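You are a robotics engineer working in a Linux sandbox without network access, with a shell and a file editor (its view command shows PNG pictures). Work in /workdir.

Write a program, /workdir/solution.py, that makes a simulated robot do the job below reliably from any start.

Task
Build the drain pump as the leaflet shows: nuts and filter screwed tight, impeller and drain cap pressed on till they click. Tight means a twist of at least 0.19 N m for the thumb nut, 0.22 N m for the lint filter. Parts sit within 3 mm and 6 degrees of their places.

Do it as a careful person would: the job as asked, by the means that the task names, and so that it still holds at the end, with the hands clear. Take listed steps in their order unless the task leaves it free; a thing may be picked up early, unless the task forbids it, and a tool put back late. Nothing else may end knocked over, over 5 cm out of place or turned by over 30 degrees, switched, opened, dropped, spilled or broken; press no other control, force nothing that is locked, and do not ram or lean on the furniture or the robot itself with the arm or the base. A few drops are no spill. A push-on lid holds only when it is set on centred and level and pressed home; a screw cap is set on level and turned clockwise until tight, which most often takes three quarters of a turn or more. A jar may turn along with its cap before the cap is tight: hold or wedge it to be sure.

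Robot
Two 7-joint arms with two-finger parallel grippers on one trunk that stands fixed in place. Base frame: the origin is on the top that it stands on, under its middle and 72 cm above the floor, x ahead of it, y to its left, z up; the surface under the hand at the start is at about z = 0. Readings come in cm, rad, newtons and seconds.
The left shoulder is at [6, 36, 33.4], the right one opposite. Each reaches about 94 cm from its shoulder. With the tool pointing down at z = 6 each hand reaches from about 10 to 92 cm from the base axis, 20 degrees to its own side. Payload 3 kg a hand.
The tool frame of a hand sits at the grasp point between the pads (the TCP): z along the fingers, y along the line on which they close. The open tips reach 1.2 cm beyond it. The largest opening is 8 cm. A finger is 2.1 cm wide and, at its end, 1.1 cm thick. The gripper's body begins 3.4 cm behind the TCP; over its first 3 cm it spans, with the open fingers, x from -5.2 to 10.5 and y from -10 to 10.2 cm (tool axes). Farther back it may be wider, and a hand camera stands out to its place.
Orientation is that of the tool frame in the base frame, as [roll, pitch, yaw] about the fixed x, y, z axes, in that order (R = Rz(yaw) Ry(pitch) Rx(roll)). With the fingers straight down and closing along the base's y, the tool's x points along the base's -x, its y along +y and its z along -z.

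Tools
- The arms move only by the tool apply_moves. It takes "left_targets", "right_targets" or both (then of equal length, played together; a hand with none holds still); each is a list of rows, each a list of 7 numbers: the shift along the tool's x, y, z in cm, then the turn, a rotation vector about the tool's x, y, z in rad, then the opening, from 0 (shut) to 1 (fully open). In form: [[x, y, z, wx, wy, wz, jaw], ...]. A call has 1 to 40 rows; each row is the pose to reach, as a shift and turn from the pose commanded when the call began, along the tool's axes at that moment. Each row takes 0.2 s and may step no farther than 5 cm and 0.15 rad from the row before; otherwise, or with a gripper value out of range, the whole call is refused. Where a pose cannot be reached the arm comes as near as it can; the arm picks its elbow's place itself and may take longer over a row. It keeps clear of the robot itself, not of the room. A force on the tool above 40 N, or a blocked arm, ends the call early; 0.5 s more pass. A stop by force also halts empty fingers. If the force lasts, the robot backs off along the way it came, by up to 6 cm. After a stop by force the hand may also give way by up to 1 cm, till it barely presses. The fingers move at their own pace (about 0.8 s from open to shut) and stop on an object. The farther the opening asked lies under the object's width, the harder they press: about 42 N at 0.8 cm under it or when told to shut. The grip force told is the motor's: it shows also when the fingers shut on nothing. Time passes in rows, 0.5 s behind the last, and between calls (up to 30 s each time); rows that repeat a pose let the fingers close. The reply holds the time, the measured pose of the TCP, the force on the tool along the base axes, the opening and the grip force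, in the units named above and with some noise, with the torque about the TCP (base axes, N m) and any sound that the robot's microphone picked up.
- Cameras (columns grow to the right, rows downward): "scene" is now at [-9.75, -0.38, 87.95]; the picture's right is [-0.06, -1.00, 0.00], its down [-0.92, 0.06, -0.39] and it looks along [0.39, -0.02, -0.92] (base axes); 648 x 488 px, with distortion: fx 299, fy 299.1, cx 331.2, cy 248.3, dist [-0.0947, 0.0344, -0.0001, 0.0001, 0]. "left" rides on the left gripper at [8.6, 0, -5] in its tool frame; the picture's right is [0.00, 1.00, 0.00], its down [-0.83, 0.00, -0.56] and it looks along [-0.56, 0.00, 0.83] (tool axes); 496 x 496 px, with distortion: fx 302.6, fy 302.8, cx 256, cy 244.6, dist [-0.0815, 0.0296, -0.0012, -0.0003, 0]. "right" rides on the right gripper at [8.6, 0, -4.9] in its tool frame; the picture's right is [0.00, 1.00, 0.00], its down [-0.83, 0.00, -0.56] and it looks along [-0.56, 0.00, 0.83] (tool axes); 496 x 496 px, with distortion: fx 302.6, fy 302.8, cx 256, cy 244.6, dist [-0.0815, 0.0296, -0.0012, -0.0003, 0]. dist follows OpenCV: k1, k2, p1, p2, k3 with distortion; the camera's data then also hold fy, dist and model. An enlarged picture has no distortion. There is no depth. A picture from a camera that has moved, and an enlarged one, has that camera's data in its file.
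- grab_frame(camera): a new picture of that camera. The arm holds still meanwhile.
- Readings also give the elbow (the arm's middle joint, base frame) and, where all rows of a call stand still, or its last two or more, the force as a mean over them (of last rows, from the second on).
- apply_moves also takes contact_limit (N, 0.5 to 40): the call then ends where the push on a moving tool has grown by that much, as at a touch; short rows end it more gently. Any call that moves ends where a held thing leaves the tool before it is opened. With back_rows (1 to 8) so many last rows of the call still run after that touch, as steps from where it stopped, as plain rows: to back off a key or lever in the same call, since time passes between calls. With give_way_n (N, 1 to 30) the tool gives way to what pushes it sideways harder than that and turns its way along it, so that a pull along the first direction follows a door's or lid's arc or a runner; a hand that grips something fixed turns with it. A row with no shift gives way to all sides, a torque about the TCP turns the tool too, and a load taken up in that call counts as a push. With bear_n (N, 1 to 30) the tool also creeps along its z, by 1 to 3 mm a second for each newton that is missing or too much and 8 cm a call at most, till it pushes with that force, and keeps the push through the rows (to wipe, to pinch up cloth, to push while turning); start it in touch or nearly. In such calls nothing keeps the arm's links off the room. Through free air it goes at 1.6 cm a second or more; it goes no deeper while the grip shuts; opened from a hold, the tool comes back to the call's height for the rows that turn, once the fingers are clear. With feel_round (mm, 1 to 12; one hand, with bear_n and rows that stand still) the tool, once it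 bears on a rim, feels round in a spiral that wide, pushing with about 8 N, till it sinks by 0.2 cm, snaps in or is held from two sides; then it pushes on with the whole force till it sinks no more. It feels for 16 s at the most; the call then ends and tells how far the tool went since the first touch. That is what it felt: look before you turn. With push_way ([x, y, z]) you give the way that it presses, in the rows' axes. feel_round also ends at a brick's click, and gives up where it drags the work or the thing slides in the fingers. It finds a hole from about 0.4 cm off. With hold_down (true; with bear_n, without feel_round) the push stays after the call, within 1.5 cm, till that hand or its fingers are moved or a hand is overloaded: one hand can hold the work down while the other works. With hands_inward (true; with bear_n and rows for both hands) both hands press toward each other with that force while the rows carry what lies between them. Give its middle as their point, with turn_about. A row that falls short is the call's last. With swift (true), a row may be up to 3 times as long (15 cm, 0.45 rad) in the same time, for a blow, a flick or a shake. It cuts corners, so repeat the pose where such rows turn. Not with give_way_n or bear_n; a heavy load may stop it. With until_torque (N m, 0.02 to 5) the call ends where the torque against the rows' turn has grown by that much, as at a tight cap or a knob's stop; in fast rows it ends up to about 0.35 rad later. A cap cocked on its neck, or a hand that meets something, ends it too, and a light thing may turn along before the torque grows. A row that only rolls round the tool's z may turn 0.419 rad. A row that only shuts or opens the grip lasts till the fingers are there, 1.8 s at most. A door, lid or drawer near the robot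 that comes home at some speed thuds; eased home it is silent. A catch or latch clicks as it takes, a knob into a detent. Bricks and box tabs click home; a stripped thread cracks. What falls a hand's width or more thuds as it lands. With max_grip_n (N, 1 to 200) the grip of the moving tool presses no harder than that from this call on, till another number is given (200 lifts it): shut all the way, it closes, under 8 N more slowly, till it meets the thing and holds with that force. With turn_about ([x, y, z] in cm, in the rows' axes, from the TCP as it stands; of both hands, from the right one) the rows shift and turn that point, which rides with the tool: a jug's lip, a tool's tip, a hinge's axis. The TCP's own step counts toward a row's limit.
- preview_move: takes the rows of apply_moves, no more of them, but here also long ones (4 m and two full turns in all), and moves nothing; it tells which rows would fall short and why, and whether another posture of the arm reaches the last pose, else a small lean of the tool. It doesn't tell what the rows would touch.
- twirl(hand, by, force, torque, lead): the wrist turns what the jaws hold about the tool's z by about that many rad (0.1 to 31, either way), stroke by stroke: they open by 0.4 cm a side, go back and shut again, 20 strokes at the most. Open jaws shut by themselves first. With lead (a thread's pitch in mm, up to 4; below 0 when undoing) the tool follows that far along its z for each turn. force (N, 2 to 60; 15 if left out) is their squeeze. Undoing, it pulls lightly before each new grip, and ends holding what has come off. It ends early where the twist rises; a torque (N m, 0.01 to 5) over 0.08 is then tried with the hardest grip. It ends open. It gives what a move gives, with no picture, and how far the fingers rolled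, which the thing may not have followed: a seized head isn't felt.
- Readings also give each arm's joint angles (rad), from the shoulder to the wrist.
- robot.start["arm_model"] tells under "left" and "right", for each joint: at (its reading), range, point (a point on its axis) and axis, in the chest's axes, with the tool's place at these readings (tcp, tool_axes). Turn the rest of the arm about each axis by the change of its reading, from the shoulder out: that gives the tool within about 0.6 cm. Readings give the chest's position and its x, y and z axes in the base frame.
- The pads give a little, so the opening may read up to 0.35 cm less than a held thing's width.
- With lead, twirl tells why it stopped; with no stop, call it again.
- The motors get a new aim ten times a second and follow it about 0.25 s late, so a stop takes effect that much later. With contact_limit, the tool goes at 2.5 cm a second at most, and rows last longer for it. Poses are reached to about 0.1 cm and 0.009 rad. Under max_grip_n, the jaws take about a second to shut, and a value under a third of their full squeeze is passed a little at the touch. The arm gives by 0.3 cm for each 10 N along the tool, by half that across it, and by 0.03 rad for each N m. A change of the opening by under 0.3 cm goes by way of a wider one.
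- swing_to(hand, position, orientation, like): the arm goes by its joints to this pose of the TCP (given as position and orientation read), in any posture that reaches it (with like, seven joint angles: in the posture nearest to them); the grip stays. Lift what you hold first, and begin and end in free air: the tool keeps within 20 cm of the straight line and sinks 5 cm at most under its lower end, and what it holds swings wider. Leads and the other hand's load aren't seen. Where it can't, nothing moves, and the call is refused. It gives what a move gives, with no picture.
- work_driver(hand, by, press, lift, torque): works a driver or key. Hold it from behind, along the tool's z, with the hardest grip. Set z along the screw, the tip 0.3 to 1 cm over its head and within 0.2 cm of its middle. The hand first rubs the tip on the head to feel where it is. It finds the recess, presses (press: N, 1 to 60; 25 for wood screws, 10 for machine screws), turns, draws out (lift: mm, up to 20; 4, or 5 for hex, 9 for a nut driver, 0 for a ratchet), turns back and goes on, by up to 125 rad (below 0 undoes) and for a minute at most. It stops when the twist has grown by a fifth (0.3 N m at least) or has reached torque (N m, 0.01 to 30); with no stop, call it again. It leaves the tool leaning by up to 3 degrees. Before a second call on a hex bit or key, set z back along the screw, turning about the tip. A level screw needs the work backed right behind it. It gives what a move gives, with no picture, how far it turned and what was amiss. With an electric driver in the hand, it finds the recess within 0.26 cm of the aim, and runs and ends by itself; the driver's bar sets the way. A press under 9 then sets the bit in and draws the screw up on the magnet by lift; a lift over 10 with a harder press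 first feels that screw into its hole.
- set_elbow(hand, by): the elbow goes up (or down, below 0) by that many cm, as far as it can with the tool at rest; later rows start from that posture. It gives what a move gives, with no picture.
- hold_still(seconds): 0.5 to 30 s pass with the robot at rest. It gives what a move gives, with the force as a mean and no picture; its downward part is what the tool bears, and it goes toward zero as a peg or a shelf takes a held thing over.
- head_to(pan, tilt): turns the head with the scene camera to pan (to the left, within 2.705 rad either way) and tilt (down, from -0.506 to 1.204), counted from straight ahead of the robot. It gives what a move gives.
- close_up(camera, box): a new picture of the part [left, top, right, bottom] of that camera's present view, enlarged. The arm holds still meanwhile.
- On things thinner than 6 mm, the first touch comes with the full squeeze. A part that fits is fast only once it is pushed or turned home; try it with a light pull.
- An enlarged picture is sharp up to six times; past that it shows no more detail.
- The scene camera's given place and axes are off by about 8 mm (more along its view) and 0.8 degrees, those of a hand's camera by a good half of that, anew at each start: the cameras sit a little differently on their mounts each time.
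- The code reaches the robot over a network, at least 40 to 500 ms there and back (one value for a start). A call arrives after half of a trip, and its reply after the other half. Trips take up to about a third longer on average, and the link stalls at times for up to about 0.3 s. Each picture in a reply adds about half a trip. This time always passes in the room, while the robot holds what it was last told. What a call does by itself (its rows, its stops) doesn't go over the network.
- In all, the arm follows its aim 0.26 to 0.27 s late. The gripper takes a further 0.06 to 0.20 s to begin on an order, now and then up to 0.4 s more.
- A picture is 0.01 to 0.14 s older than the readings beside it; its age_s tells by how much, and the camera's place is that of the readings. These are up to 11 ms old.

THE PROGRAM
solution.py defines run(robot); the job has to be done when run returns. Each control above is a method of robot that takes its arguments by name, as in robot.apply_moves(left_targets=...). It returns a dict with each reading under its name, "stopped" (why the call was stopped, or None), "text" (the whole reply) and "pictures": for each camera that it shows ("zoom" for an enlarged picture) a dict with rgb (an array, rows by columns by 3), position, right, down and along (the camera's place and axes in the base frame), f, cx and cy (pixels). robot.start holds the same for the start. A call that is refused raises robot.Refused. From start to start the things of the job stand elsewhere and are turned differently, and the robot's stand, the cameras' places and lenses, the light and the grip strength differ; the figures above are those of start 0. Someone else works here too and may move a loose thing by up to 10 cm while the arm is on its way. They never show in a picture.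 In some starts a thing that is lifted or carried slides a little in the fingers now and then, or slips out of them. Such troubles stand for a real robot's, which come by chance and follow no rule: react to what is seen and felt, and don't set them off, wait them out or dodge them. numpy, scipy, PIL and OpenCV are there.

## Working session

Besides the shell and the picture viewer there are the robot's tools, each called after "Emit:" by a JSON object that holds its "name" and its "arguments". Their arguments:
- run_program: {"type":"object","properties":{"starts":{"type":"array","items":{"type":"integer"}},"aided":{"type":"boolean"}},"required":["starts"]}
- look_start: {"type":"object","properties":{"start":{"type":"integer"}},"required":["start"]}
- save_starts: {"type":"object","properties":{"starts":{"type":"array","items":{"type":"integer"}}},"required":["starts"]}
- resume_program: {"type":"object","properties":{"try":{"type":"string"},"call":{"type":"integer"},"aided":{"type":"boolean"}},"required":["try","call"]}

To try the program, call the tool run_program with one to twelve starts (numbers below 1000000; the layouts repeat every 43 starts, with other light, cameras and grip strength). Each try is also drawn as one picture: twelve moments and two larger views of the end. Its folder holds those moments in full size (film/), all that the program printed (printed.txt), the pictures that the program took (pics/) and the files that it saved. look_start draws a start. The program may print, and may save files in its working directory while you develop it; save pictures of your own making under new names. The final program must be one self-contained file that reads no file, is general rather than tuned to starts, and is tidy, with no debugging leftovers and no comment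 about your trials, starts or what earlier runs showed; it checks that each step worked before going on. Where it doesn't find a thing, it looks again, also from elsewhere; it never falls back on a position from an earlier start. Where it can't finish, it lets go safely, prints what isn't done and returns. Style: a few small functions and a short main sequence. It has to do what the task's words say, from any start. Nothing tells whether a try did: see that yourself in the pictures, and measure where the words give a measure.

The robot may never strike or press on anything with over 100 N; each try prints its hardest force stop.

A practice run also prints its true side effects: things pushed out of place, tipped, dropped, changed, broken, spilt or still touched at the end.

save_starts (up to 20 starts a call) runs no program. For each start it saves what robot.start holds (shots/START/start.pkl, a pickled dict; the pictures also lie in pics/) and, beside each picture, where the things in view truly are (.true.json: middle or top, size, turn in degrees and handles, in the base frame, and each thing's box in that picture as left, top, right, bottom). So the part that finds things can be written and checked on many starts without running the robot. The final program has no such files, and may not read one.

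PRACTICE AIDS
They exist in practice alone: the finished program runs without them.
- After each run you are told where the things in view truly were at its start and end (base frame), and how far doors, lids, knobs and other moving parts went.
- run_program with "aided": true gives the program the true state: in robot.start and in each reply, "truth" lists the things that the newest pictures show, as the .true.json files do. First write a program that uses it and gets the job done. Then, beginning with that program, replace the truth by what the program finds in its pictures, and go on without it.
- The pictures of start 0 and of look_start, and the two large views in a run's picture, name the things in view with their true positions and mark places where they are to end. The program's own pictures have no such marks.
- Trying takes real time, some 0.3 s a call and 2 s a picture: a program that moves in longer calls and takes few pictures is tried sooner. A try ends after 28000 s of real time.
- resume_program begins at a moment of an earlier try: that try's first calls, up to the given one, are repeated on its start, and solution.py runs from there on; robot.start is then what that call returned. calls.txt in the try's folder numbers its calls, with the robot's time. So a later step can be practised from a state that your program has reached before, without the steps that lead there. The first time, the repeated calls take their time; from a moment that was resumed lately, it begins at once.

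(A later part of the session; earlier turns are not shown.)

```bash
cd /workdir && cat src/a_base.py src/b_shapes.py src/c_arm.py
```

```text
"""Builds the drain pump as its leaflet shows.  Lengths are in cm, poses are 4 x 4 matrices."""
from copy import copy
from dataclasses import dataclass
from itertools import product

import cv2
import numpy as np
from scipy import ndimage, optimize
from scipy.spatial.transform import Rotation

UP = np.array([0., 0., 1.])
PITCHES = (-28, 48)           # how far the hand can lean while its fingertips are at the table
NUT_TWIST, FILTER_TWIST = .26, .3         # N m, safely over the 0.19 and 0.22 that count as tight


class Trouble(Exception):
    """A step did not work out."""


class Missing(Exception):
    """A part cannot be found at all."""


# ---------------------------------------------------------------- poses

def pose(position=(0, 0, 0), rotvec=(0, 0, 0)):
    matrix = np.eye(4)
    matrix[:3, :3] = Rotation.from_rotvec(np.array(rotvec, float)).as_matrix()
    matrix[:3, 3] = position
    return matrix


def shift(x=0., y=0., z=0.):
    return pose((x, y, z))


def spin(degrees):
    return pose(rotvec=(0, 0, np.radians(degrees)))


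def tip(degrees):
    return pose(rotvec=(0, np.radians(degrees), 0))


def hand_down(yaw, pitch=0):
    """Fingers down, the camera's side toward yaw; a positive pitch raises the camera."""
    return spin(yaw) @ pose(rotvec=(np.pi, 0, 0)) @ tip(pitch)


def inv(matrix):
    return np.linalg.inv(matrix)


def carry(matrix, points):
    return points @ np.swapaxes(matrix[..., :3, :3], -1, -2) + matrix[..., None, :3, 3]


def rotvec(matrix):
    return Rotation.from_matrix(matrix[..., :3, :3]).as_rotvec()


def norm(vectors):
    return np.linalg.norm(vectors, axis=-1)


def unit(vectors):
    return vectors / (norm(vectors)[..., None] + 1e-12)


def angle(a, b):
    return np.degrees(np.arccos(np.clip(unit(np.asarray(a)) @ unit(np.asarray(b)), -1, 1)))


def heading(vector):
    return np.degrees(np.arctan2(vector[1], vector[0]))


# ---------------------------------------------------------------- shapes

class Body:
    """What all solids have: a place, a box around them, and points on their skin."""

    def moved(self, matrix):
        body = copy(self)
        body.place, body.skin = matrix @ self.place, carry(matrix, self.skin)
        return body

    def crossing(self, points, eye):
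        """The rays from the points to the eye, and where they enter and leave the box."""
        local = carry(inv(self.place), np.vstack([points, eye]))
        start, way = local[:-1], unit(local[-1] - local[:-1]) + 1e-9
        ends = (self.low + .015 - start) / way, (self.high - .015 - start) / way
        return start, way, np.minimum(*ends).max(1).clip(.05), np.maximum(*ends).min(1).clip(None, norm(eye - points))


class Turned(Body):
    """A body of revolution, given by its closed outline of (radius, height) corners."""
    GRAIN = .01

    def __init__(self, outline, place=np.eye(4), smooth=()):
        self.outline, self.place = np.array(outline, float), place
        (radius, top), foot = self.outline.max(0), self.outline[:, 1].min()
        self.low, self.high = np.array([-radius, -radius, foot]), np.array([radius, radius, top])
        self.corner = np.array([0, foot]) - 3 * self.GRAIN
        cells = np.round((self.outline - self.corner) / self.GRAIN).astype(np.int32)
        section = cv2.fillPoly(np.zeros(cells.max(0)[::-1] + 4, np.uint8), [cells], 1)
        section[:, :3] = section[:, 3:4]
        self.section = cv2.erode(section, np.ones((5, 5))) > 0
        self.rims = [self.circle(*corner) for index, corner in enumerate(self.outline)
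                     if corner[0] > 0 and index not in smooth]
        self.sides = list(zip(self.outline, np.roll(self.outline, -1, 0)))
        self.skin = carry(place, np.vstack([self.circle(*corner)[:, 0] for a, b in self.sides
                                            for corner in np.linspace(a, b, int(norm(b - a) / .3) + 2)]))

    @staticmethod
    def circle(radius, height):
        around = np.linspace(0, 2 * np.pi, int(12 + 16 * radius), endpoint=False)
        cos, sin, flat = np.cos(around), np.sin(around), 0 * around
        return np.stack([np.c_[radius * cos, radius * sin, flat + height], np.c_[-sin, cos, flat]], 1)

    def edges(self, eye):
        """Points and directions of the rims, and of the flanks as seen from the eye."""
        x, y, z = carry(inv(self.place), eye[None])[0]
        found = list(self.rims)
        for (r0, z0), (r1, z1) in self.sides:
            if z1 - z0 > .25 and r0 > 0:
                grazing = (r0 + (r1 - r0) * (z - z0) / (z1 - z0)) / (np.hypot(x, y) + 1e-6)
                for side in (1, -1) if abs(grazing) < 1 else ():
                    around = np.arctan2(y, x) + side * np.arccos(grazing)
                    ends = [(r * np.cos(around), r * np.sin(around), h) for r, h in ((r0, z0), (r1, z1))]
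                    found.append(line(*np.array(ends)))
        return placed(self.place, np.vstack(found))

    def hides(self, points, eye):
        start, way, enter, leave = self.crossing(points, eye)
        hit = leave > enter
        along = enter[hit, None] + (leave - enter)[hit, None] * np.linspace(0, 1, 26) ** 1.5
        x, y, z = start[hit].T[..., None] + way[hit].T[..., None] * along
        hit[hit] = lookup(self.section, (z - self.corner[1]) / self.GRAIN, (np.hypot(x, y) - self.corner[0]) / self.GRAIN).any(1)
        return hit


class Block(Body):
    """A box between two corners."""

    def __init__(self, low, high, place=np.eye(4), step=.3):
        self.low, self.high, self.place = np.minimum(low, high), np.maximum(low, high), place
        corners = np.stack(np.meshgrid(*zip(self.low, self.high)), -1).reshape(-1, 3)
        self.lines = np.vstack([line(a, b) for a in corners for b in corners if (a < b).sum() == 1 > (a > b).sum()])
        ticks = [np.linspace(a, b, int((b - a) / step) + 2) for a, b in zip(self.low, self.high)]
        grid = np.stack(np.meshgrid(*ticks), -1).reshape(-1, 3)
        self.skin = carry(place, grid[((grid == self.low) | (grid == self.high)).any(1)])

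    def edges(self, eye):
        return placed(self.place, self.lines)

    def hides(self, points, eye):
        _, _, enter, leave = self.crossing(points, eye)
        return leave > enter


def line(start, end):
    count = int(min(norm(end - start) / .3, 24)) + 1
    points = start + (end - start) * ((np.arange(count) + .5) / count)[:, None]
    return np.stack([points, np.tile(unit(end - start), (count, 1))], 1)


def placed(matrix, edges):
    return np.stack([carry(matrix, edges[:, 0]), edges[:, 1] @ matrix[:3, :3].T], 1)


def lookup(table, row, column):
    return table[np.clip(row + .5, 0, len(table) - 1).astype(int), np.clip(column + .5, 0, table.shape[1] - 1).astype(int)]


def skin(shape):
    return np.vstack([body.skin for body in shape])


def moved(shape, matrix):
    return [body.moved(matrix) for body in shape]


def ball(centre, radius):
    heights = np.linspace(-1, 1, 400)
    around, girth = 2.4 * np.arange(400), np.sqrt(1 - heights ** 2)
    return centre + radius * np.c_[girth * np.cos(around), girth * np.sin(around), heights]


def pipe(azimuth, height, radius, length):
    return Turned([(radius - .22, 2.4), (radius, 2.4), (radius, length - .5), (radius + .1, length - .5),
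                   (radius, length), (radius - .22, length)], shift(z=height) @ spin(azimuth) @ tip(90), (0, 1, 2))


def fingers(gap):
    return [Block((-.92, side * gap / 2, -.6), (.92, side * (gap / 2 + 1.45), 1.15)) for side in (1, -1)] + [
        Block((-1.05, side * (gap / 2 + .3), -3.4), (1.05, side * (gap / 2 + 2.65), -.6)) for side in (1, -1)]


# Each shape has its z along its axis and its origin in the middle of its foot.
ROD, NIPPLE = 4.6, np.array([-3.31, -3.31, 3.35])
MOTOR = [Turned([(1.045, 3), (1.5, 3), (1.5, 5.4), (3.1, 5.4), (3.1, 6.2), (2.25, 6.2), (2.25, 6.95), (2.1, 7.1),
                 (1.85, 7.1), (1.85, 6.2), (1.16, 6.2), (1.045, 6.08)], smooth=(0, 1, 2, 3)),
         Block((-4.8, -8, 0), (7.2, 8, 1))] + [
    Turned([(0, 6.2), (.3, 6.2), (.3, 15.2), (.2, 15.32), (0, 15.32)], shift(y=y), (1,)) for y in (ROD, -ROD)]
COILS = [Block((2.8, -4.4, 1), (6.6, 4.4, 6)), Block((-2.4, -2.8, 1), (2.8, 2.8, 5.4)), Block((-.9, -5.4, 5.4), (.9, 5.4, 6.15))]
BOARD = [Block((-10.5, -31, -1), (14.5, 31, 0), step=.24)]
RAILS = [Block((x - 3.25, y + side - .3, 0), (x + 3.25, y + side + .3, .8), step=.2)
         for x, y in ((3, 21.5), (10.4, 25)) for side in (1.1, -1.1)]
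CUP = [Turned([(1.05, 0), (1.5, 0), (1.5, 1), (1.05, 1)], shift(9.1, 12.45))]
LEAFLET = [Block((0, -21, 0), (.1, 21, 28.2), shift(-9.65) @ tip(20), .24)]
ROTOR = [Turned([(0, 0), (.79, 0), (.96, .17), (.96, 3.22), (.37, 3.22), (.37, 6.93), (.29, 7.01), (0, 7.01)])]
BEARING = [Turned([(.55, 0), (.89, 0), (.99, .1), (.99, .6), (1.4, .6), (1.4, 1.6), (.44, 1.6), (.44, .13)])]
SEAL = [Turned([(.53, 0), (1.02, 0), (1.1, .08), (1.1, .83), (1.02, .91), (.53, .91), (.445, .83), (.445, .08)])]
IMPELLER = [Turned([(.5, 0), (1.9, 0), (1.9, .2), (.85, .25), (.85, 1.6), (.6, 1.9), (0, 1.9), (0, 1.5), (.4, 1.5), (.4, .1)],
                   smooth=(3, 4, 8))] + [Block((.85, -.1, .2), (1.87, .1, 1.3), spin(a)) for a in (0, 90, 180, 270)]
RED_RING, GREEN_RING = ([Turned([(bore, .01), (2.9, .01), (2.9, .39), (bore, .39)])] for bore in (2.32, 2.41))
HOUSING = [Turned([(2.3, 0), (2.9, 0), (2.9, 7.5), (2.25, 7.5), (2.25, 7.97), (2.1, 8.12), (2.02, 8.12), (1.9, 8), (1.9, 6.8),
                   (2.3, 6.8)], smooth=(6, 7, 8, 9)),
           pipe(132, 4.03, 1.45, 5.66), pipe(9.6, 2.38, 1.05, 5.25),
           Turned([(0, -1.4), (.48, -1.4), (.48, -.25), (.7, -.25), (.7, 0), (.48, 0), (.48, .9), (.38, 1), (0, 1)],
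                  pose(NIPPLE), (1,))] + [
    body for side in (1, -1) for body in (Block((-1, side * 2.7, 6.7), (1, side * 5.6, 7.48)),
                                          Turned([(.38, 7.49), (.39, 7.5)], shift(y=side * ROD), (1,)))]
NUT = [Turned([(.34, 0), (.74, 0), (.74, 1.2), (1.21, 1.2), (1.21, 2.4), (.34, 2.4)])]
FILTER = [Turned([(0, 0), (1.85, 0), (1.85, 3.69), (2.9, 3.69), (2.9, 4.6), (2.75, 4.75), (0, 4.75)]),
          Block((-2.18, -.62, 4.75), (2.18, .62, 7.19))]
CAP = [Turned([(.53, 0), (.89, 0), (.89, 1.7), (.72, 2), (0, 2), (0, 1.5), (.5, 1.5)], smooth=(2, 6))]

# The right hand without its fingers, in the tool frame; the left one is its mirror image.
HAND = np.vstack([ball((0, 5.45, -7.95), 5.65), ball((0, -5.4, -8.25), 5.25)] + [Block(*corners, step=.9).skin for corners in (
    ((-3.15, -10.2, -10), (3.15, 10.2, -3.4)), ((-5.2, -1.6, -8.5), (-3, 1.6, -4.5)), ((3, -.7, -10), (8.5, .7, -7.4)))] + [
    Block((-1.15, -1.15, -2.45), (1.15, 1.15, 0), shift(8.6, 0, -5) @ tip(-34), .9).skin])


# ---------------------------------------------------------------- arms

class Arm:
    """One arm: its readings, its kinematics and its moves."""

    def __init__(self, robot, side):
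        self.robot, self.side = robot, side
        model = robot.start["arm_model"][side]
        chest = np.array(robot.start["chest position"])
        self.rest, self.limits = np.array(model["at"]), np.array(model["range"])
        self.pivots, self.axes = np.array(model["point"]) + chest, unit(np.array(model["axis"]))
        self.screws = np.zeros((7, 4, 4))
        self.screws[:, :3, :3] = np.cross(np.eye(3), self.axes[:, None])
        self.screws[:, :3, 3] = np.cross(self.pivots, self.axes)
        self.rest_tool = pose(model["tcp"] + chest, rotvec(np.array(model["tool_axes"]).T))
        self.outward = 1 if side == "left" else -1
        self.opening, self.clicks = 8., 0
        self.read(robot.start)

    def read(self, reply):
        self.tool = pose(reply[self.side + "_position"])
        self.tool[:3, :3] = Rotation.from_euler("xyz", reply[self.side + "_orientation"]).as_matrix()
        self.joints = np.array(reply[self.side + "_joint angles"])
        self.gap, self.push = reply[self.side + "_finger_gap"], reply[self.side + "_force"][2]
        self.clicks += "snap" in str(reply.get("heard"))
        return reply

    def chain(self, joints):
        """Tool poses, pivots and axes for an array of postures."""
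        frame, frames = np.eye(4), []
        for screw, turn in zip(self.screws, (joints - self.rest).T[..., None, None]):
            frame = frame @ (np.eye(4) + np.sin(turn) * screw + (1 - np.cos(turn)) * (screw @ screw))
            frames.append(frame)
        frames = np.stack(frames, 1)
        axes = frames[..., :3, :3] @ self.axes[..., None]
        return frame @ self.rest_tool, carry(frames, self.pivots[:, None])[:, :, 0], axes[..., 0]

    def links(self):
        """Points along the middle of the arm, from its foot to its tool."""
        corners = np.vstack([self.pivots[0] * (1, 1, 0), self.chain(self.joints[None])[1][0], self.tool[:3, 3]])
        return np.vstack(np.linspace(corners[:-1], corners[1:], 8))

    def solve(self, tools, like=None, swivel=0.):
        """Postures for an array of tool poses, elbow up or like some given ones, and which the arm can take."""
        joints = np.zeros((len(tools), 7)) + ([0, .2, swivel, 2, 0, 1.1, -.8] if like is None else like)
        if like is None:
            away = tools[:, :3, 3] - 20 * tools[:, :3, 2] - self.pivots[0]
            joints[:, 0] = np.arctan2(away[:, 1], away[:, 0]) * self.axes[0, 2] - swivel
            joints[:, 6] += (rotvec(tools @ inv(self.chain(joints)[0])) * self.chain(joints)[2][:, 6]).sum(1)
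        wanted, stiffness = joints.copy(), np.array([0, 0, 8, 0, 4, 0, 0])
        for ease in np.r_[[1.] * 10, .1, .01, .001, .001]:
            now, pivots, axes = self.chain(joints)
            error = np.c_[tools[:, :3, 3] - now[:, :3, 3], 30 * rotvec(tools @ inv(now))]
            slope = np.concatenate([np.cross(axes, now[:, None, :3, 3] - pivots), 30 * axes], 2)
            pull = slope @ error[..., None] + (ease * stiffness * (wanted - joints))[..., None]
            step = np.linalg.solve(slope @ slope.transpose(0, 2, 1) + np.diag(1 + ease * stiffness), pull)[..., 0]
            joints += np.clip(step, -.4, .4)
        low, high = self.limits.T + np.outer([1, -1], [.08] * 6 + [.2 if like is None else .03])
        if like is None:
            joints[:, 6] = (joints[:, 6] - low[6]) % (2 * np.pi) + low[6]
        return joints, ((joints > low) & (joints < high)).all(1) & (joints[:, 3] > .65) & (norm(error) < .3)

    def swing(self, tool, joints):
        """Goes by the joints, in pieces that are short enough to keep to the planned way."""
        postures = np.linspace(self.joints, joints, int(abs(joints - self.joints)[:4].max()) + 2)[1:]
        for goal, posture in zip([*self.chain(postures)[0][:-1], tool], postures):
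            try:
                reply = self.read(self.robot.swing_to(
                    hand=self.side, position=goal[:3, 3].tolist(), like=posture.tolist(),
                    orientation=Rotation.from_matrix(goal[:3, :3]).as_euler("xyz").tolist()))
            except self.robot.Refused:
                reply = self.go(goal)
            if reply["stopped"]:
                break
        return reply

    def go(self, tool, step=3., hold=0, opening=None, **options):
        """A straight move of the tool, from where it is measured to be."""
        self.opening = self.opening if opening is None else min(opening, 8)
        way = inv(self.tool) @ tool
        way = np.r_[way[:3, 3], rotvec(way)]
        count = int(max(norm(way[:3]) / step, norm(way[3:]) / .12)) + 1
        parts = np.minimum(np.arange(1, count + hold + 1) / count, 1)[:40]
        return self.play(np.outer(parts, way).tolist(), **options)

    def play(self, rows, **options):
        return self.read(self.robot.apply_moves(**{self.side + "_targets": [[*row, self.opening / 8] for row in rows]}, **options))

    def bear(self, force, rows=3, **options):
        """Presses straight down with a force."""
        return self.play([[0] * 6] * rows, bear_n=force, push_way=(-self.tool[2, :3]).tolist(), **options)

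    def roll(self, turn, step, **options):
        """Turns the tool about its own axis, clockwise as seen from the wrist."""
        turns = np.linspace(0, turn, int(abs(turn) / step) + 2)[1:41]
        return self.play([[0] * 5 + [float(part)] for part in turns], **options)

    def roll_left(self):
        """How far the wrist can still turn clockwise."""
        sense = np.sign(self.axes[6] @ self.rest_tool[:3, 2])
        return ((self.limits[6] - self.joints[6]) * sense).max() - .3

    def ease(self):
        """Takes back what is left of a push."""
        if self.push > 2:
            self.go(shift(z=.04 * self.push) @ self.tool)
```

```bash
cd /workdir && cat src/d_room.py src/e_sight.py src/f_parts.py src/g_cell.py
```

```text
# ---------------------------------------------------------------- keeping clear

class Room:
    """A height map of everything that an arm must not touch."""
    CELL, CORNER, SIZE = .25, np.array([-20, -100]), (440, 800)

    def __init__(self, clouds, wall):
        self.heights = np.zeros(self.SIZE, np.float32)
        self.heights[int((wall - self.CORNER[0]) / self.CELL):] = 99
        points = np.vstack(clouds)
        cells = np.clip((points[:, :2] - self.CORNER) / self.CELL + .5, 0, np.subtract(self.SIZE, 1)).astype(int)
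        np.maximum.at(self.heights, tuple(cells.T), points[:, 2])
        self.widened = {}

    def above(self, points, margin):
        """How far the points are over whatever stands within the margin of them."""
        if margin not in self.widened:
            size = 2 * round(margin / self.CELL) + 1
            kernel = cv2.getStructuringElement(cv2.MORPH_ELLIPSE if margin < 3 else cv2.MORPH_RECT, (size, size))
            self.widened[margin] = cv2.dilate(self.heights, kernel)
        cells = (points[..., :2] - self.CORNER) / self.CELL
        return points[..., 2] - lookup(self.widened[margin], cells[..., 0], cells[..., 1])

    def headroom(self, arm, joints, margin=1., held=np.zeros((0, 3))):
        """For each posture, how far the hand's body, what it holds and the links are over the map."""
        tools, pivots, _ = arm.chain(joints)
        hand = carry(tools, np.vstack([HAND * [1, -arm.outward, 1], held]))
        forearm = np.linspace(pivots[:, 3], pivots[:, 5], 7, axis=1)
        links = np.concatenate([forearm, carry(tools, np.array([[0, 0, -15], [0, 0, -21]]))], 1)
        return np.minimum(self.above(hand, margin).min(1), self.above(links, 5.5).min(1) - 6)


def column(x, y, radius, height):
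    grid = np.mgrid[-radius:radius:.25, -radius:radius:.25].reshape(2, -1).T
    grid = grid[norm(grid) <= radius]
    return np.c_[grid + (x, y), np.full(len(grid), height)]


def route(arm, room, tool, joints, load):
    """The lowest way to a pose: straight up, by the joints across, straight down.  None if there is none."""
    heights = np.arange(0, 46, 3)
    ends = np.array([shift(z=max(0, height - end[2, 3])) @ end for height in heights for end in (arm.tool, tool)])
    postures, possible = arm.solve(ends, np.tile([arm.joints, joints], (len(heights), 1)))
    here = 2 * np.flatnonzero(heights <= arm.tool[2, 3])
    postures[here], possible[here] = arm.joints, True
    for margin, air in (2., 2.5), (1., .7):
        for up, over in np.arange(len(ends)).reshape(-1, 2):
            if possible[up] and possible[over]:
                if room.headroom(arm, np.linspace(postures[up], postures[over], 30), margin, load).min() > air:
                    return ends[up], ends[over], postures[over]

# ---------------------------------------------------------------- seeing

class Camera:
    """A camera, with the error of its mount as far as that is known."""

    def __init__(self, robot, name, arm=None):
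        self.robot, self.name, self.arm, self.error = robot, name, arm, np.eye(4)
        self.lens = robot.start["pictures"][name]
        self.mount = inv(arm.tool) @ picture_pose(self.lens) if arm else picture_pose(self.lens)

    def aim(self, pan):
        """Turns the head down at the table."""
        self.robot.head_to(pan=pan, tilt=1.166)
        self.mount = picture_pose(self.robot.grab_frame(camera=self.name)["pictures"][self.name])

    def look(self, point, radius):
        """An enlarged picture of what lies within the radius of a point."""
        lens, size = self.lens, np.array(self.lens["rgb"].shape[1::-1])
        local = carry(inv(self.arm.tool @ self.mount if self.arm else self.mount), np.array([point]))[0]
        ray = local[:2] / local[2]
        middle = ray * (1 + lens["dist"][0] * min(ray @ ray, 1)) * lens["f"] + (lens["cx"], lens["cy"])
        half = size / 2 * np.clip(2 * radius * lens["f"] / local[2] / size.min(), 1 / 6, 1)
        middle = np.clip(middle, half, size - half)
        reply = self.robot.close_up(camera=self.name, box=np.r_[middle - half, middle + half].astype(int).tolist())
        return View(reply["pictures"]["zoom"], self)


def picture_pose(picture):
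    return pose(picture["position"], rotvec(np.column_stack([picture[key] for key in ("right", "down", "along")])))


class View:
    """A picture, the place it was taken from, and the fingers that show in it."""

    def __init__(self, picture, camera):
        self.camera, self.told = camera, picture_pose(picture)
        self.f, self.middle = picture["f"], np.array([picture["cx"], picture["cy"]])
        self.rgb = cv2.GaussianBlur(picture["rgb"].astype(np.float32), (0, 0), 1.)
        self.tone = 16 * np.sqrt(self.rgb + 4)
        self.size = np.array(self.rgb.shape[1::-1])
        self.screens = moved(fingers(camera.arm.gap), camera.arm.tool) if camera.arm else []

    @property
    def place(self):
        return self.told @ self.camera.error

    def pixels(self, points):
        local = carry(inv(self.place), points)
        return local[..., :2] / local[..., 2:] * self.f + self.middle

    def shows(self, points):
        pixels = self.pixels(points)
        return ((pixels > 3) & (pixels < self.size - 4)).all(-1)

    def colours(self, points):
        pixels = self.pixels(points)
        return np.log(lookup(self.rgb, pixels[..., 1], pixels[..., 0]) + 4)

    def ground(self, pixels, height):
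        """Where the rays through some pixels meet a level plane."""
        rays = np.insert((pixels - self.middle) / self.f, 2, 1, axis=-1) @ self.place[:3, :3].T
        return self.place[:3, 3] + rays * (height - self.place[2, 3]) / rays[..., 2:]

    def outline(self, shape, place, others=()):
        """The edges of a shape that show: their points in its frame, their pixels and their normals."""
        eye = self.place[:3, 3]
        edges = np.vstack([body.edges(carry(inv(place), eye[None])[0]) for body in shape])
        points, pixels = carry(place, edges[:, 0]), self.pixels(carry(place, edges[:, 0]))
        shown = self.shows(points)
        for body in shape:
            shown[shown] = ~body.hides(edges[shown, 0], carry(inv(place), eye[None])[0])
        for body in [*others, *self.screens]:
            shown[shown] = ~body.hides(points[shown], eye)
        along = unit(self.pixels(carry(place, edges[:, 0] + .01 * edges[:, 1])) - pixels)
        return edges[shown, 0], pixels[shown], along[shown, ::-1] * (1, -1)

    def steps(self, pixels, normals, reach):
        """How far along each normal the nearest good edge lies, and how strong it is."""
        ticks = np.arange(-np.ceil(reach) - 1, np.ceil(reach) + 1.1, .5)
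        spots = pixels[:, None] + normals[:, None] * ticks[:, None]
        profile = sum(cv2.remap(self.tone, (spots + side * normals[:, None, ::-1] * (1, -1)).astype(np.float32), None,
                                cv2.INTER_LINEAR, borderMode=cv2.BORDER_REPLICATE) for side in (-2, 0, 2)) / 3
        slope = norm(profile[:, 2:] - profile[:, :-2])
        left, here, right = slope[:, :-2], slope[:, 1:-1], slope[:, 2:]
        merit = ((here > left) & (here >= right)) * np.minimum(here, 12) * np.exp(-(ticks[2:-2] / reach) ** 2)
        best = np.arange(len(pixels)), merit.argmax(1)
        offset = ticks[2:-2][best[1]] + (left - right)[best] / np.minimum(4 * (left + right - 2 * here)[best], -1e-6)
        return np.clip(offset, -reach - 1, reach + 1), np.where(merit[best] > 0, here[best], 0)

    def grain(self, scale, low, high):
        """The edge direction in a window, as its doubled angle, at a scale of so many cells a pixel."""
        frame = np.array([[scale, 0, -low[0] * scale], [0, scale, -low[1] * scale]])
        window = cv2.warpAffine(cv2.GaussianBlur(self.tone, (0, 0), .4 / scale), frame,
                                tuple(((high - low) * scale).astype(int)), borderMode=cv2.BORDER_REPLICATE)
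        slope = cv2.Sobel(window, -1, 1, 0, scale=.25) + 1j * cv2.Sobel(window, -1, 0, 1, scale=.25)
        doubled = (slope ** 2).sum(2) / ((abs(slope) ** 2).sum(2) + 30)
        return cv2.GaussianBlur(np.dstack([doubled.real, doubled.imag]).astype(np.float32), (0, 0), .8)


def match(view, shape, places, reach, others=()):
    """Slides the shape in each of some places over the picture; gives the places where it fits best first."""
    middle = skin(shape).mean(0)
    radius = norm(skin(shape) - middle).max()
    centres = carry(np.array(places), middle[None])[:, 0]
    per_cm = view.f / carry(inv(view.place), centres)[:, 2].mean()
    scale, spots = min(1, (9 + 20 / radius) / per_cm), view.pixels(centres)
    half, slide = int(1.3 * radius * per_cm * scale), int(reach * per_cm * scale) + 1
    low = spots.min(0) - (half + slide + 1) / scale
    grain = view.grain(scale, low, spots.max(0) + (half + slide + 3) / scale)
    found = []
    for place, centre, spot in zip(places, centres, spots):
        _, pixels, normals = view.outline(shape, place, others)
        cell = np.round((spot - low) * scale).astype(int)
        cells = np.clip(np.round((pixels - low) * scale).astype(int) - cell + half, 0, 2 * half)
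        pattern = np.zeros((2 * half + 1, 2 * half + 1, 2), np.float32)
        pattern[cells[:, 1], cells[:, 0]] = np.c_[normals[:, 0] ** 2 - normals[:, 1] ** 2, 2 * normals.prod(1)]
        x, y = cell - half - slide
        window = grain[y:y + 2 * (half + slide) + 1, x:x + 2 * (half + slide) + 1]
        _, score, _, best = cv2.minMaxLoc(cv2.matchTemplate(window, pattern, cv2.TM_CCORR))
        moved = view.ground(spot + (np.array(best) - slide) / scale, centre[2]) - centre
        found.append((score / (norm(pattern).sum() + 20), pose(moved) @ place))
    return [place for _, place in sorted(found, key=lambda entry: -entry[0])]


def refine(views, shape, place, play, others=(), reach=.25, camera=None, axes=np.eye(4)):
    """Fits the shape's edges to the pictures; gives its place and the share of its edges that were seen.

    play: how far it may be off along and about the axes.  With a camera, its mount is fitted too.
    """
    play = np.r_[play, [.5, .5, .8, .012, .012, .012] if camera else []] + 1e-9
    start, error, middle = place, camera and camera.error, carry(place, skin(shape).mean(0)[None])[0]
    frame = pose(middle, rotvec(axes))

    def apply(change):
        if camera:
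            camera.error = error @ pose(change[6:9], change[9:])
        return frame @ pose(change[:3], change[3:6]) @ inv(frame) @ start

    def misses(change, seen):
        trial = apply(change)
        return np.concatenate([((view.pixels(carry(trial, points)) - pixels) * normals).sum(1) / span
                               for view, points, pixels, normals, span in seen])

    change = np.zeros(len(play))
    for within in reach * np.array([1, .7, .5, .35, .25, .2]):
        place, seen, strength = apply(change), [], []
        for view in views:
            points, pixels, normals = view.outline(shape, place, others)
            span = max(1.5, within * view.f / norm(view.place[:3, 3] - middle))
            if len(points) > 12:
                offsets, strong = view.steps(pixels, normals, span)
                seen.append((view, points, pixels + normals * offsets[:, None], normals, span))
                strength.append(np.clip((strong - 1) / 4, 0, 1))
        if not seen:
            return start, 0.
        miss, strength = misses(change, seen), np.concatenate(strength)
        slope = np.array([misses(change + 1e-4 * step, seen) - miss for step in np.eye(len(play))]).T * 1e4
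        step = 0 * change
        for _ in range(6):
            weight = strength / (1 + (4 * (miss + slope @ step)) ** 2)
            normal = slope.T @ (slope * weight[:, None]) + np.diag(play ** -2)
            step = -np.linalg.solve(normal, slope.T @ (weight * miss) + change / play ** 2)
        change = change + step
    return apply(change), (strength / (1 + (2 * (miss + slope @ step)) ** 4)).sum() / (len(miss) + 5)


def calibrate(views, motor):
    """Finds the motor, and the error of the camera's mount, from pictures of it taken from several sides."""
    camera, others = views[0].camera, moved(COILS, motor)
    rough = [match(view, MOTOR, [motor @ spin(yaw) for yaw in range(-6, 7, 2)], 3, others)[0] for view in views]
    marks = np.array([[0, 0, 7], [0, ROD, 15], [0, -ROD, 15], [7, 8, 1], [7, -8, 1], [-5, 8, 1], [-5, -8, 1]])
    aims = [view.pixels(carry(refine([view], MOTOR, place, [1, 1, 1, .02, .02, .03], moved(COILS, place), reach=.5)[0], marks))
            for view, place in zip(views, rough)]

    def misses(x):
        camera.error = pose(x[3:6], x[6:])
        place = shift(*x[:2]) @ motor @ spin(x[2])
        return np.concatenate([(view.pixels(carry(place, marks)) - aim).ravel() for view, aim in zip(views, aims)] + [
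            x[3:] / [.2, .2, .3, .005, .005, .005]])

    best = optimize.least_squares(misses, np.zeros(9), loss="soft_l1").x
    misses(best)
    motor = shift(*best[:2]) @ motor @ spin(best[2])
    return refine(views, MOTOR, motor, [.3, .3, .05, .002, .002, .02], moved(COILS, motor), .3, camera)



# ---------------------------------------------------------------- the parts

WOOD, BLUE, PAPER = (180, 150, 110), (82, 93, 100), (180, 170, 150)      # in the light that the parts' colours hold for


@dataclass(eq=False)
class Part:
    name: str
    shape: list
    colour: tuple
    girth: tuple              # from which height to which it is widest, and how wide
    lies: tuple               # the tilts at which it can lie on its side
    hold: np.ndarray          # the tool's pose on it when it goes in
    width: float              # the fingers' gap then
    seat: np.ndarray          # its place on the motor
    mouth: float              # how far over its seat it first meets the pump
    drop: float               # how far over its seat the hand has brought it in
    yaws: tuple               # the headings over the motor at which the hand has room
    period: int = 1           # the turn about its axis after which it is the same
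    onto: list = None         # the shape of the part that guides it, if that is not the motor
    place: np.ndarray = None  # where it was last known to be
    lost: bool = True
    mounted: bool = False

    def __post_init__(self):
        self.skin = skin(self.shape)
        self.middle = np.array([0, 0, self.skin[:, 2].max() / 2])
        self.radius = norm(self.skin - self.middle).max()
        self.failed = []      # grips that were tried on it in vain
        self.two_sided = self.shape in (SEAL, RED_RING, GREEN_RING)

    def centre(self, place=None):
        return carry(self.place if place is None else place, self.middle[None])[0]

    @property
    def tilt(self):
        return angle(self.place[:3, 2], UP)


def pinch(height, yaw=0, pitch=0, across=0.):
    """The tool's pose with its fingertips at a height on the part's axis."""
    return shift(z=height) @ hand_down(yaw, pitch) @ shift(-across, 0, -1.15)


def parts_in_order():
    between, around = (78, 102, 258, 282), tuple(range(0, 360, 15))
    return [
        Part("rotor", ROTOR, (50, 46, 43), (.2, 3.2, 1.92), (92,),
             pinch(6.1), .74, shift(z=2.2), 4.2, 1.55, between),
        Part("bearing", BEARING, (134, 100, 39), (.6, 1.6, 2.8), (55, 90),
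             pinch(1.05, 0, -11, .45), 2.8, shift(z=5.6), 3.6, 2.4, between, onto=ROTOR),
        Part("shaft seal", SEAL, (58, 91, 145), (0, .9, 2.2), (90,),
             pinch(.42, 0, -11, .45), 2.2, shift(z=7.2), 2., 1.3, between, onto=ROTOR),
        Part("impeller", IMPELLER, (164, 133, 52), (0, 1.3, 3.8), (90, 150),
             pinch(.9, 45), 2.2, shift(z=8.1), 1.1, .7, between, 90, onto=ROTOR),
        Part("red seal", RED_RING, (159, 64, 52), (0, .4, 5.8), (),
             pinch(0, 0, -11, .45), 5.8, shift(z=6.2), 3.8, 2.8, between),
        Part("housing", HOUSING, (90, 90, 84), (4, 7.5, 5.8), (90,),
             pinch(6.2, 90), 5.8, shift(z=6.6), 2., 0, (90, 270), 360),
        *(Part(side + " nut", NUT, (74, 70, 67), (1.2, 2.4, 2.45), (70, 90),
               pinch(1.35), 2.45, shift(0, y, 14.1), 1.22, .55, around) for side, y in (("left", ROD), ("right", -ROD))),
        Part("green seal", GREEN_RING, (64, 115, 70), (0, .4, 5.8), (),
             pinch(-.1), 5.8, shift(z=14.1), .62, .02, between, onto=HOUSING),
        Part("filter", FILTER, (189, 180, 160), (3.7, 4.7, 5.8), (74,),
             pinch(5.9), 1.25, shift(z=10.83), 3.9, 1, around, 180, onto=HOUSING),
        Part("drain cap", CAP, (159, 75, 28), (0, 1.7, 1.8), (90,),
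             pinch(.9, 0, 35, -.3), 1.8, shift(z=6.6) @ pose(NIPPLE), 1, .6, (20, 25, 30), onto=HOUSING)]


# ---------------------------------------------------------------- the workplace

class Cell:
    """The robot, and what is known of the things around it.  One arm works while the other is parked."""

    def __init__(self, robot):
        self.robot, self.parts = robot, parts_in_order()
        self.arms = [Arm(robot, "left"), Arm(robot, "right")]
        self.cameras = {arm: Camera(robot, arm.side, arm) for arm in self.arms}
        self.scene = Camera(robot, "scene")
        self.motor = self.board = self.leaflet = self.arm = self.held = self.in_hand = None

    def pump(self, without=None):
        """The shape of what is built so far, in the motor's frame."""
        return MOTOR + [body for part in self.parts if part.mounted and part is not without
                        for body in moved(part.shape, part.seat)]

    def loose(self, without=None):
        """The parts that are known to lie about."""
        return [part for part in self.parts if not part.lost and not part.mounted and part not in (without, self.held)]

    def on_board(self, points):
        """How far some points are inside the board's edge."""
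        local = carry(inv(self.board), points)
        return np.minimum(local - BOARD[0].low, BOARD[0].high - local)[:, :2].min(1)

    def nearer_arm(self, point):
        return self.arms[int(point[1] < 0)]

    def ground(self):
        """The map of what a loose part can stand on."""
        return Room([carry(self.board, skin(BOARD + RAILS)), carry(self.motor, skin(MOTOR[1:2]))], wall=89)

    def room(self, arm, without=None, pump=True):
        clouds = [carry(self.board, skin(BOARD + RAILS + CUP)), carry(self.leaflet, skin(LEAFLET)), column(0, 0, 4, 99),
                  column(6, 36 * arm.outward, 9.5, 42), column(6, -36 * arm.outward, 9.5, 99), column(12, -74 * arm.outward, 12, 99)]
        if pump:
            clouds.append(carry(self.motor, skin(self.pump() + COILS)))
        for part in self.loose(without):
            clouds += [carry(shift(x, y) @ part.place, part.skin) for x in (-.2, .2) for y in (-.2, .2)]
        return Room(clouds, wall=self.leaflet[0, 3] + 4)

    def load(self, gap):
        """The fingers and what they hold, as points in the tool frame."""
        return np.vstack([skin(fingers(gap))] + ([carry(self.in_hand, self.held.skin[::5])] if self.held else []))

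    def check(self, reply, touch=False):
        """Raises trouble if the held part has slipped out, or a move was cut short that was not meant to touch."""
        if self.held and (self.arm.gap < .3 or "left the tool" in (reply["stopped"] or "")):
            part, self.held = self.held, None
            part.place, part.lost = self.arm.tool @ self.in_hand, True
            raise Trouble(f"the {part.name} slipped out of the fingers")
        if reply["stopped"] and not touch:
            raise Trouble(reply["stopped"])

    def move(self, tool, **options):
        self.check(self.arm.go(tool, **options))
        if norm((self.arm.tool - tool)[:3, 3]) > .8:
            raise Trouble(f"the {self.arm.side} arm falls short")

    def travel(self, arm, tools, costs=0., room=None, over=0.):
        """Takes the hand to a height over the handiest of some poses that it has room for, and tells which."""
        if arm is not self.arm:
            self.park()
            self.arm = arm
        room, load, tools = room or self.room(arm), self.load(arm.gap if self.held else arm.opening), np.array(tools)
        joints, fit = postures(arm, room, tools, load)
        costs = costs + fit + .15 * norm(joints - arm.joints)
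        for detour in None, ready(arm):
            if detour is not None:
                self.follow(route(arm, room, detour, arm.solve(detour[None])[0][0], load), detour)
            for index in np.argsort(costs)[:min(8, np.isfinite(costs).sum())]:
                if way := route(arm, room, shift(z=over) @ tools[index], joints[index], load):
                    self.follow(way, shift(z=over) @ tools[index])
                    return index
        raise Trouble(f"the {arm.side} arm finds no way there")

    def follow(self, way, tool):
        if not way:
            raise Trouble(f"the {self.arm.side} arm is hemmed in")
        up, over, joints = way
        if up[2, 3] > self.arm.tool[2, 3] + .1 or not self.held and abs(self.arm.gap - self.arm.opening) > .5:
            self.move(up)
        if abs(joints - self.arm.joints).max() > .3:
            self.check(self.arm.swing(over, joints))
        elif over[2, 3] > tool[2, 3] + .1:
            self.move(over)
        self.move(tool, hold=1)

    def clear_the_view(self):
        for arm in self.arms:
            self.arm = arm
            self.move(pose((42, arm.tool[1, 3], 40), rotvec(arm.tool)), step=4.5)
            self.move(ready(arm), step=4.5)
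            self.check(arm.swing(parked(arm), arm.solve(parked(arm)[None])[0][0]))
        self.arm = None

    def park(self):
        if self.arm:
            self.travel(self.arm, [parked(self.arm)])
        self.arm = None


def ready(arm):
    return shift(44, 36 * arm.outward, 38) @ hand_down(180)


def parked(arm):
    return shift(10, 76 * arm.outward, 38) @ hand_down(180 + 85 * arm.outward)


def postures(arm, room, tools, load):
    """Joint angles for some tool poses, and how tight each is; endless where the arm has no room or reach."""
    joints, tightness = np.zeros((len(tools), 7)), np.full(len(tools), np.inf)
    for swivel in 0, .6, -.6:
        todo = np.flatnonzero(np.isinf(tightness))
        if len(todo):
            joints[todo], possible = arm.solve(tools[todo], swivel=swivel)
            todo = todo[possible & (norm((arm.chain(joints[todo])[1][:, 5] - arm.pivots[0])[:, :2]) > 22)]
            for margin, air, cost in (1., -15, np.inf), (.25, .04, 3), (.5, .04, 1), (1., .04, .4), (2., .04, 0):
                if len(todo):
                    todo = todo[room.headroom(arm, joints[todo], margin, load) > air]
                    tightness[todo] = cost + abs(swivel) + .5 * (joints[todo, 5] < .2)
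    return joints, tightness
```

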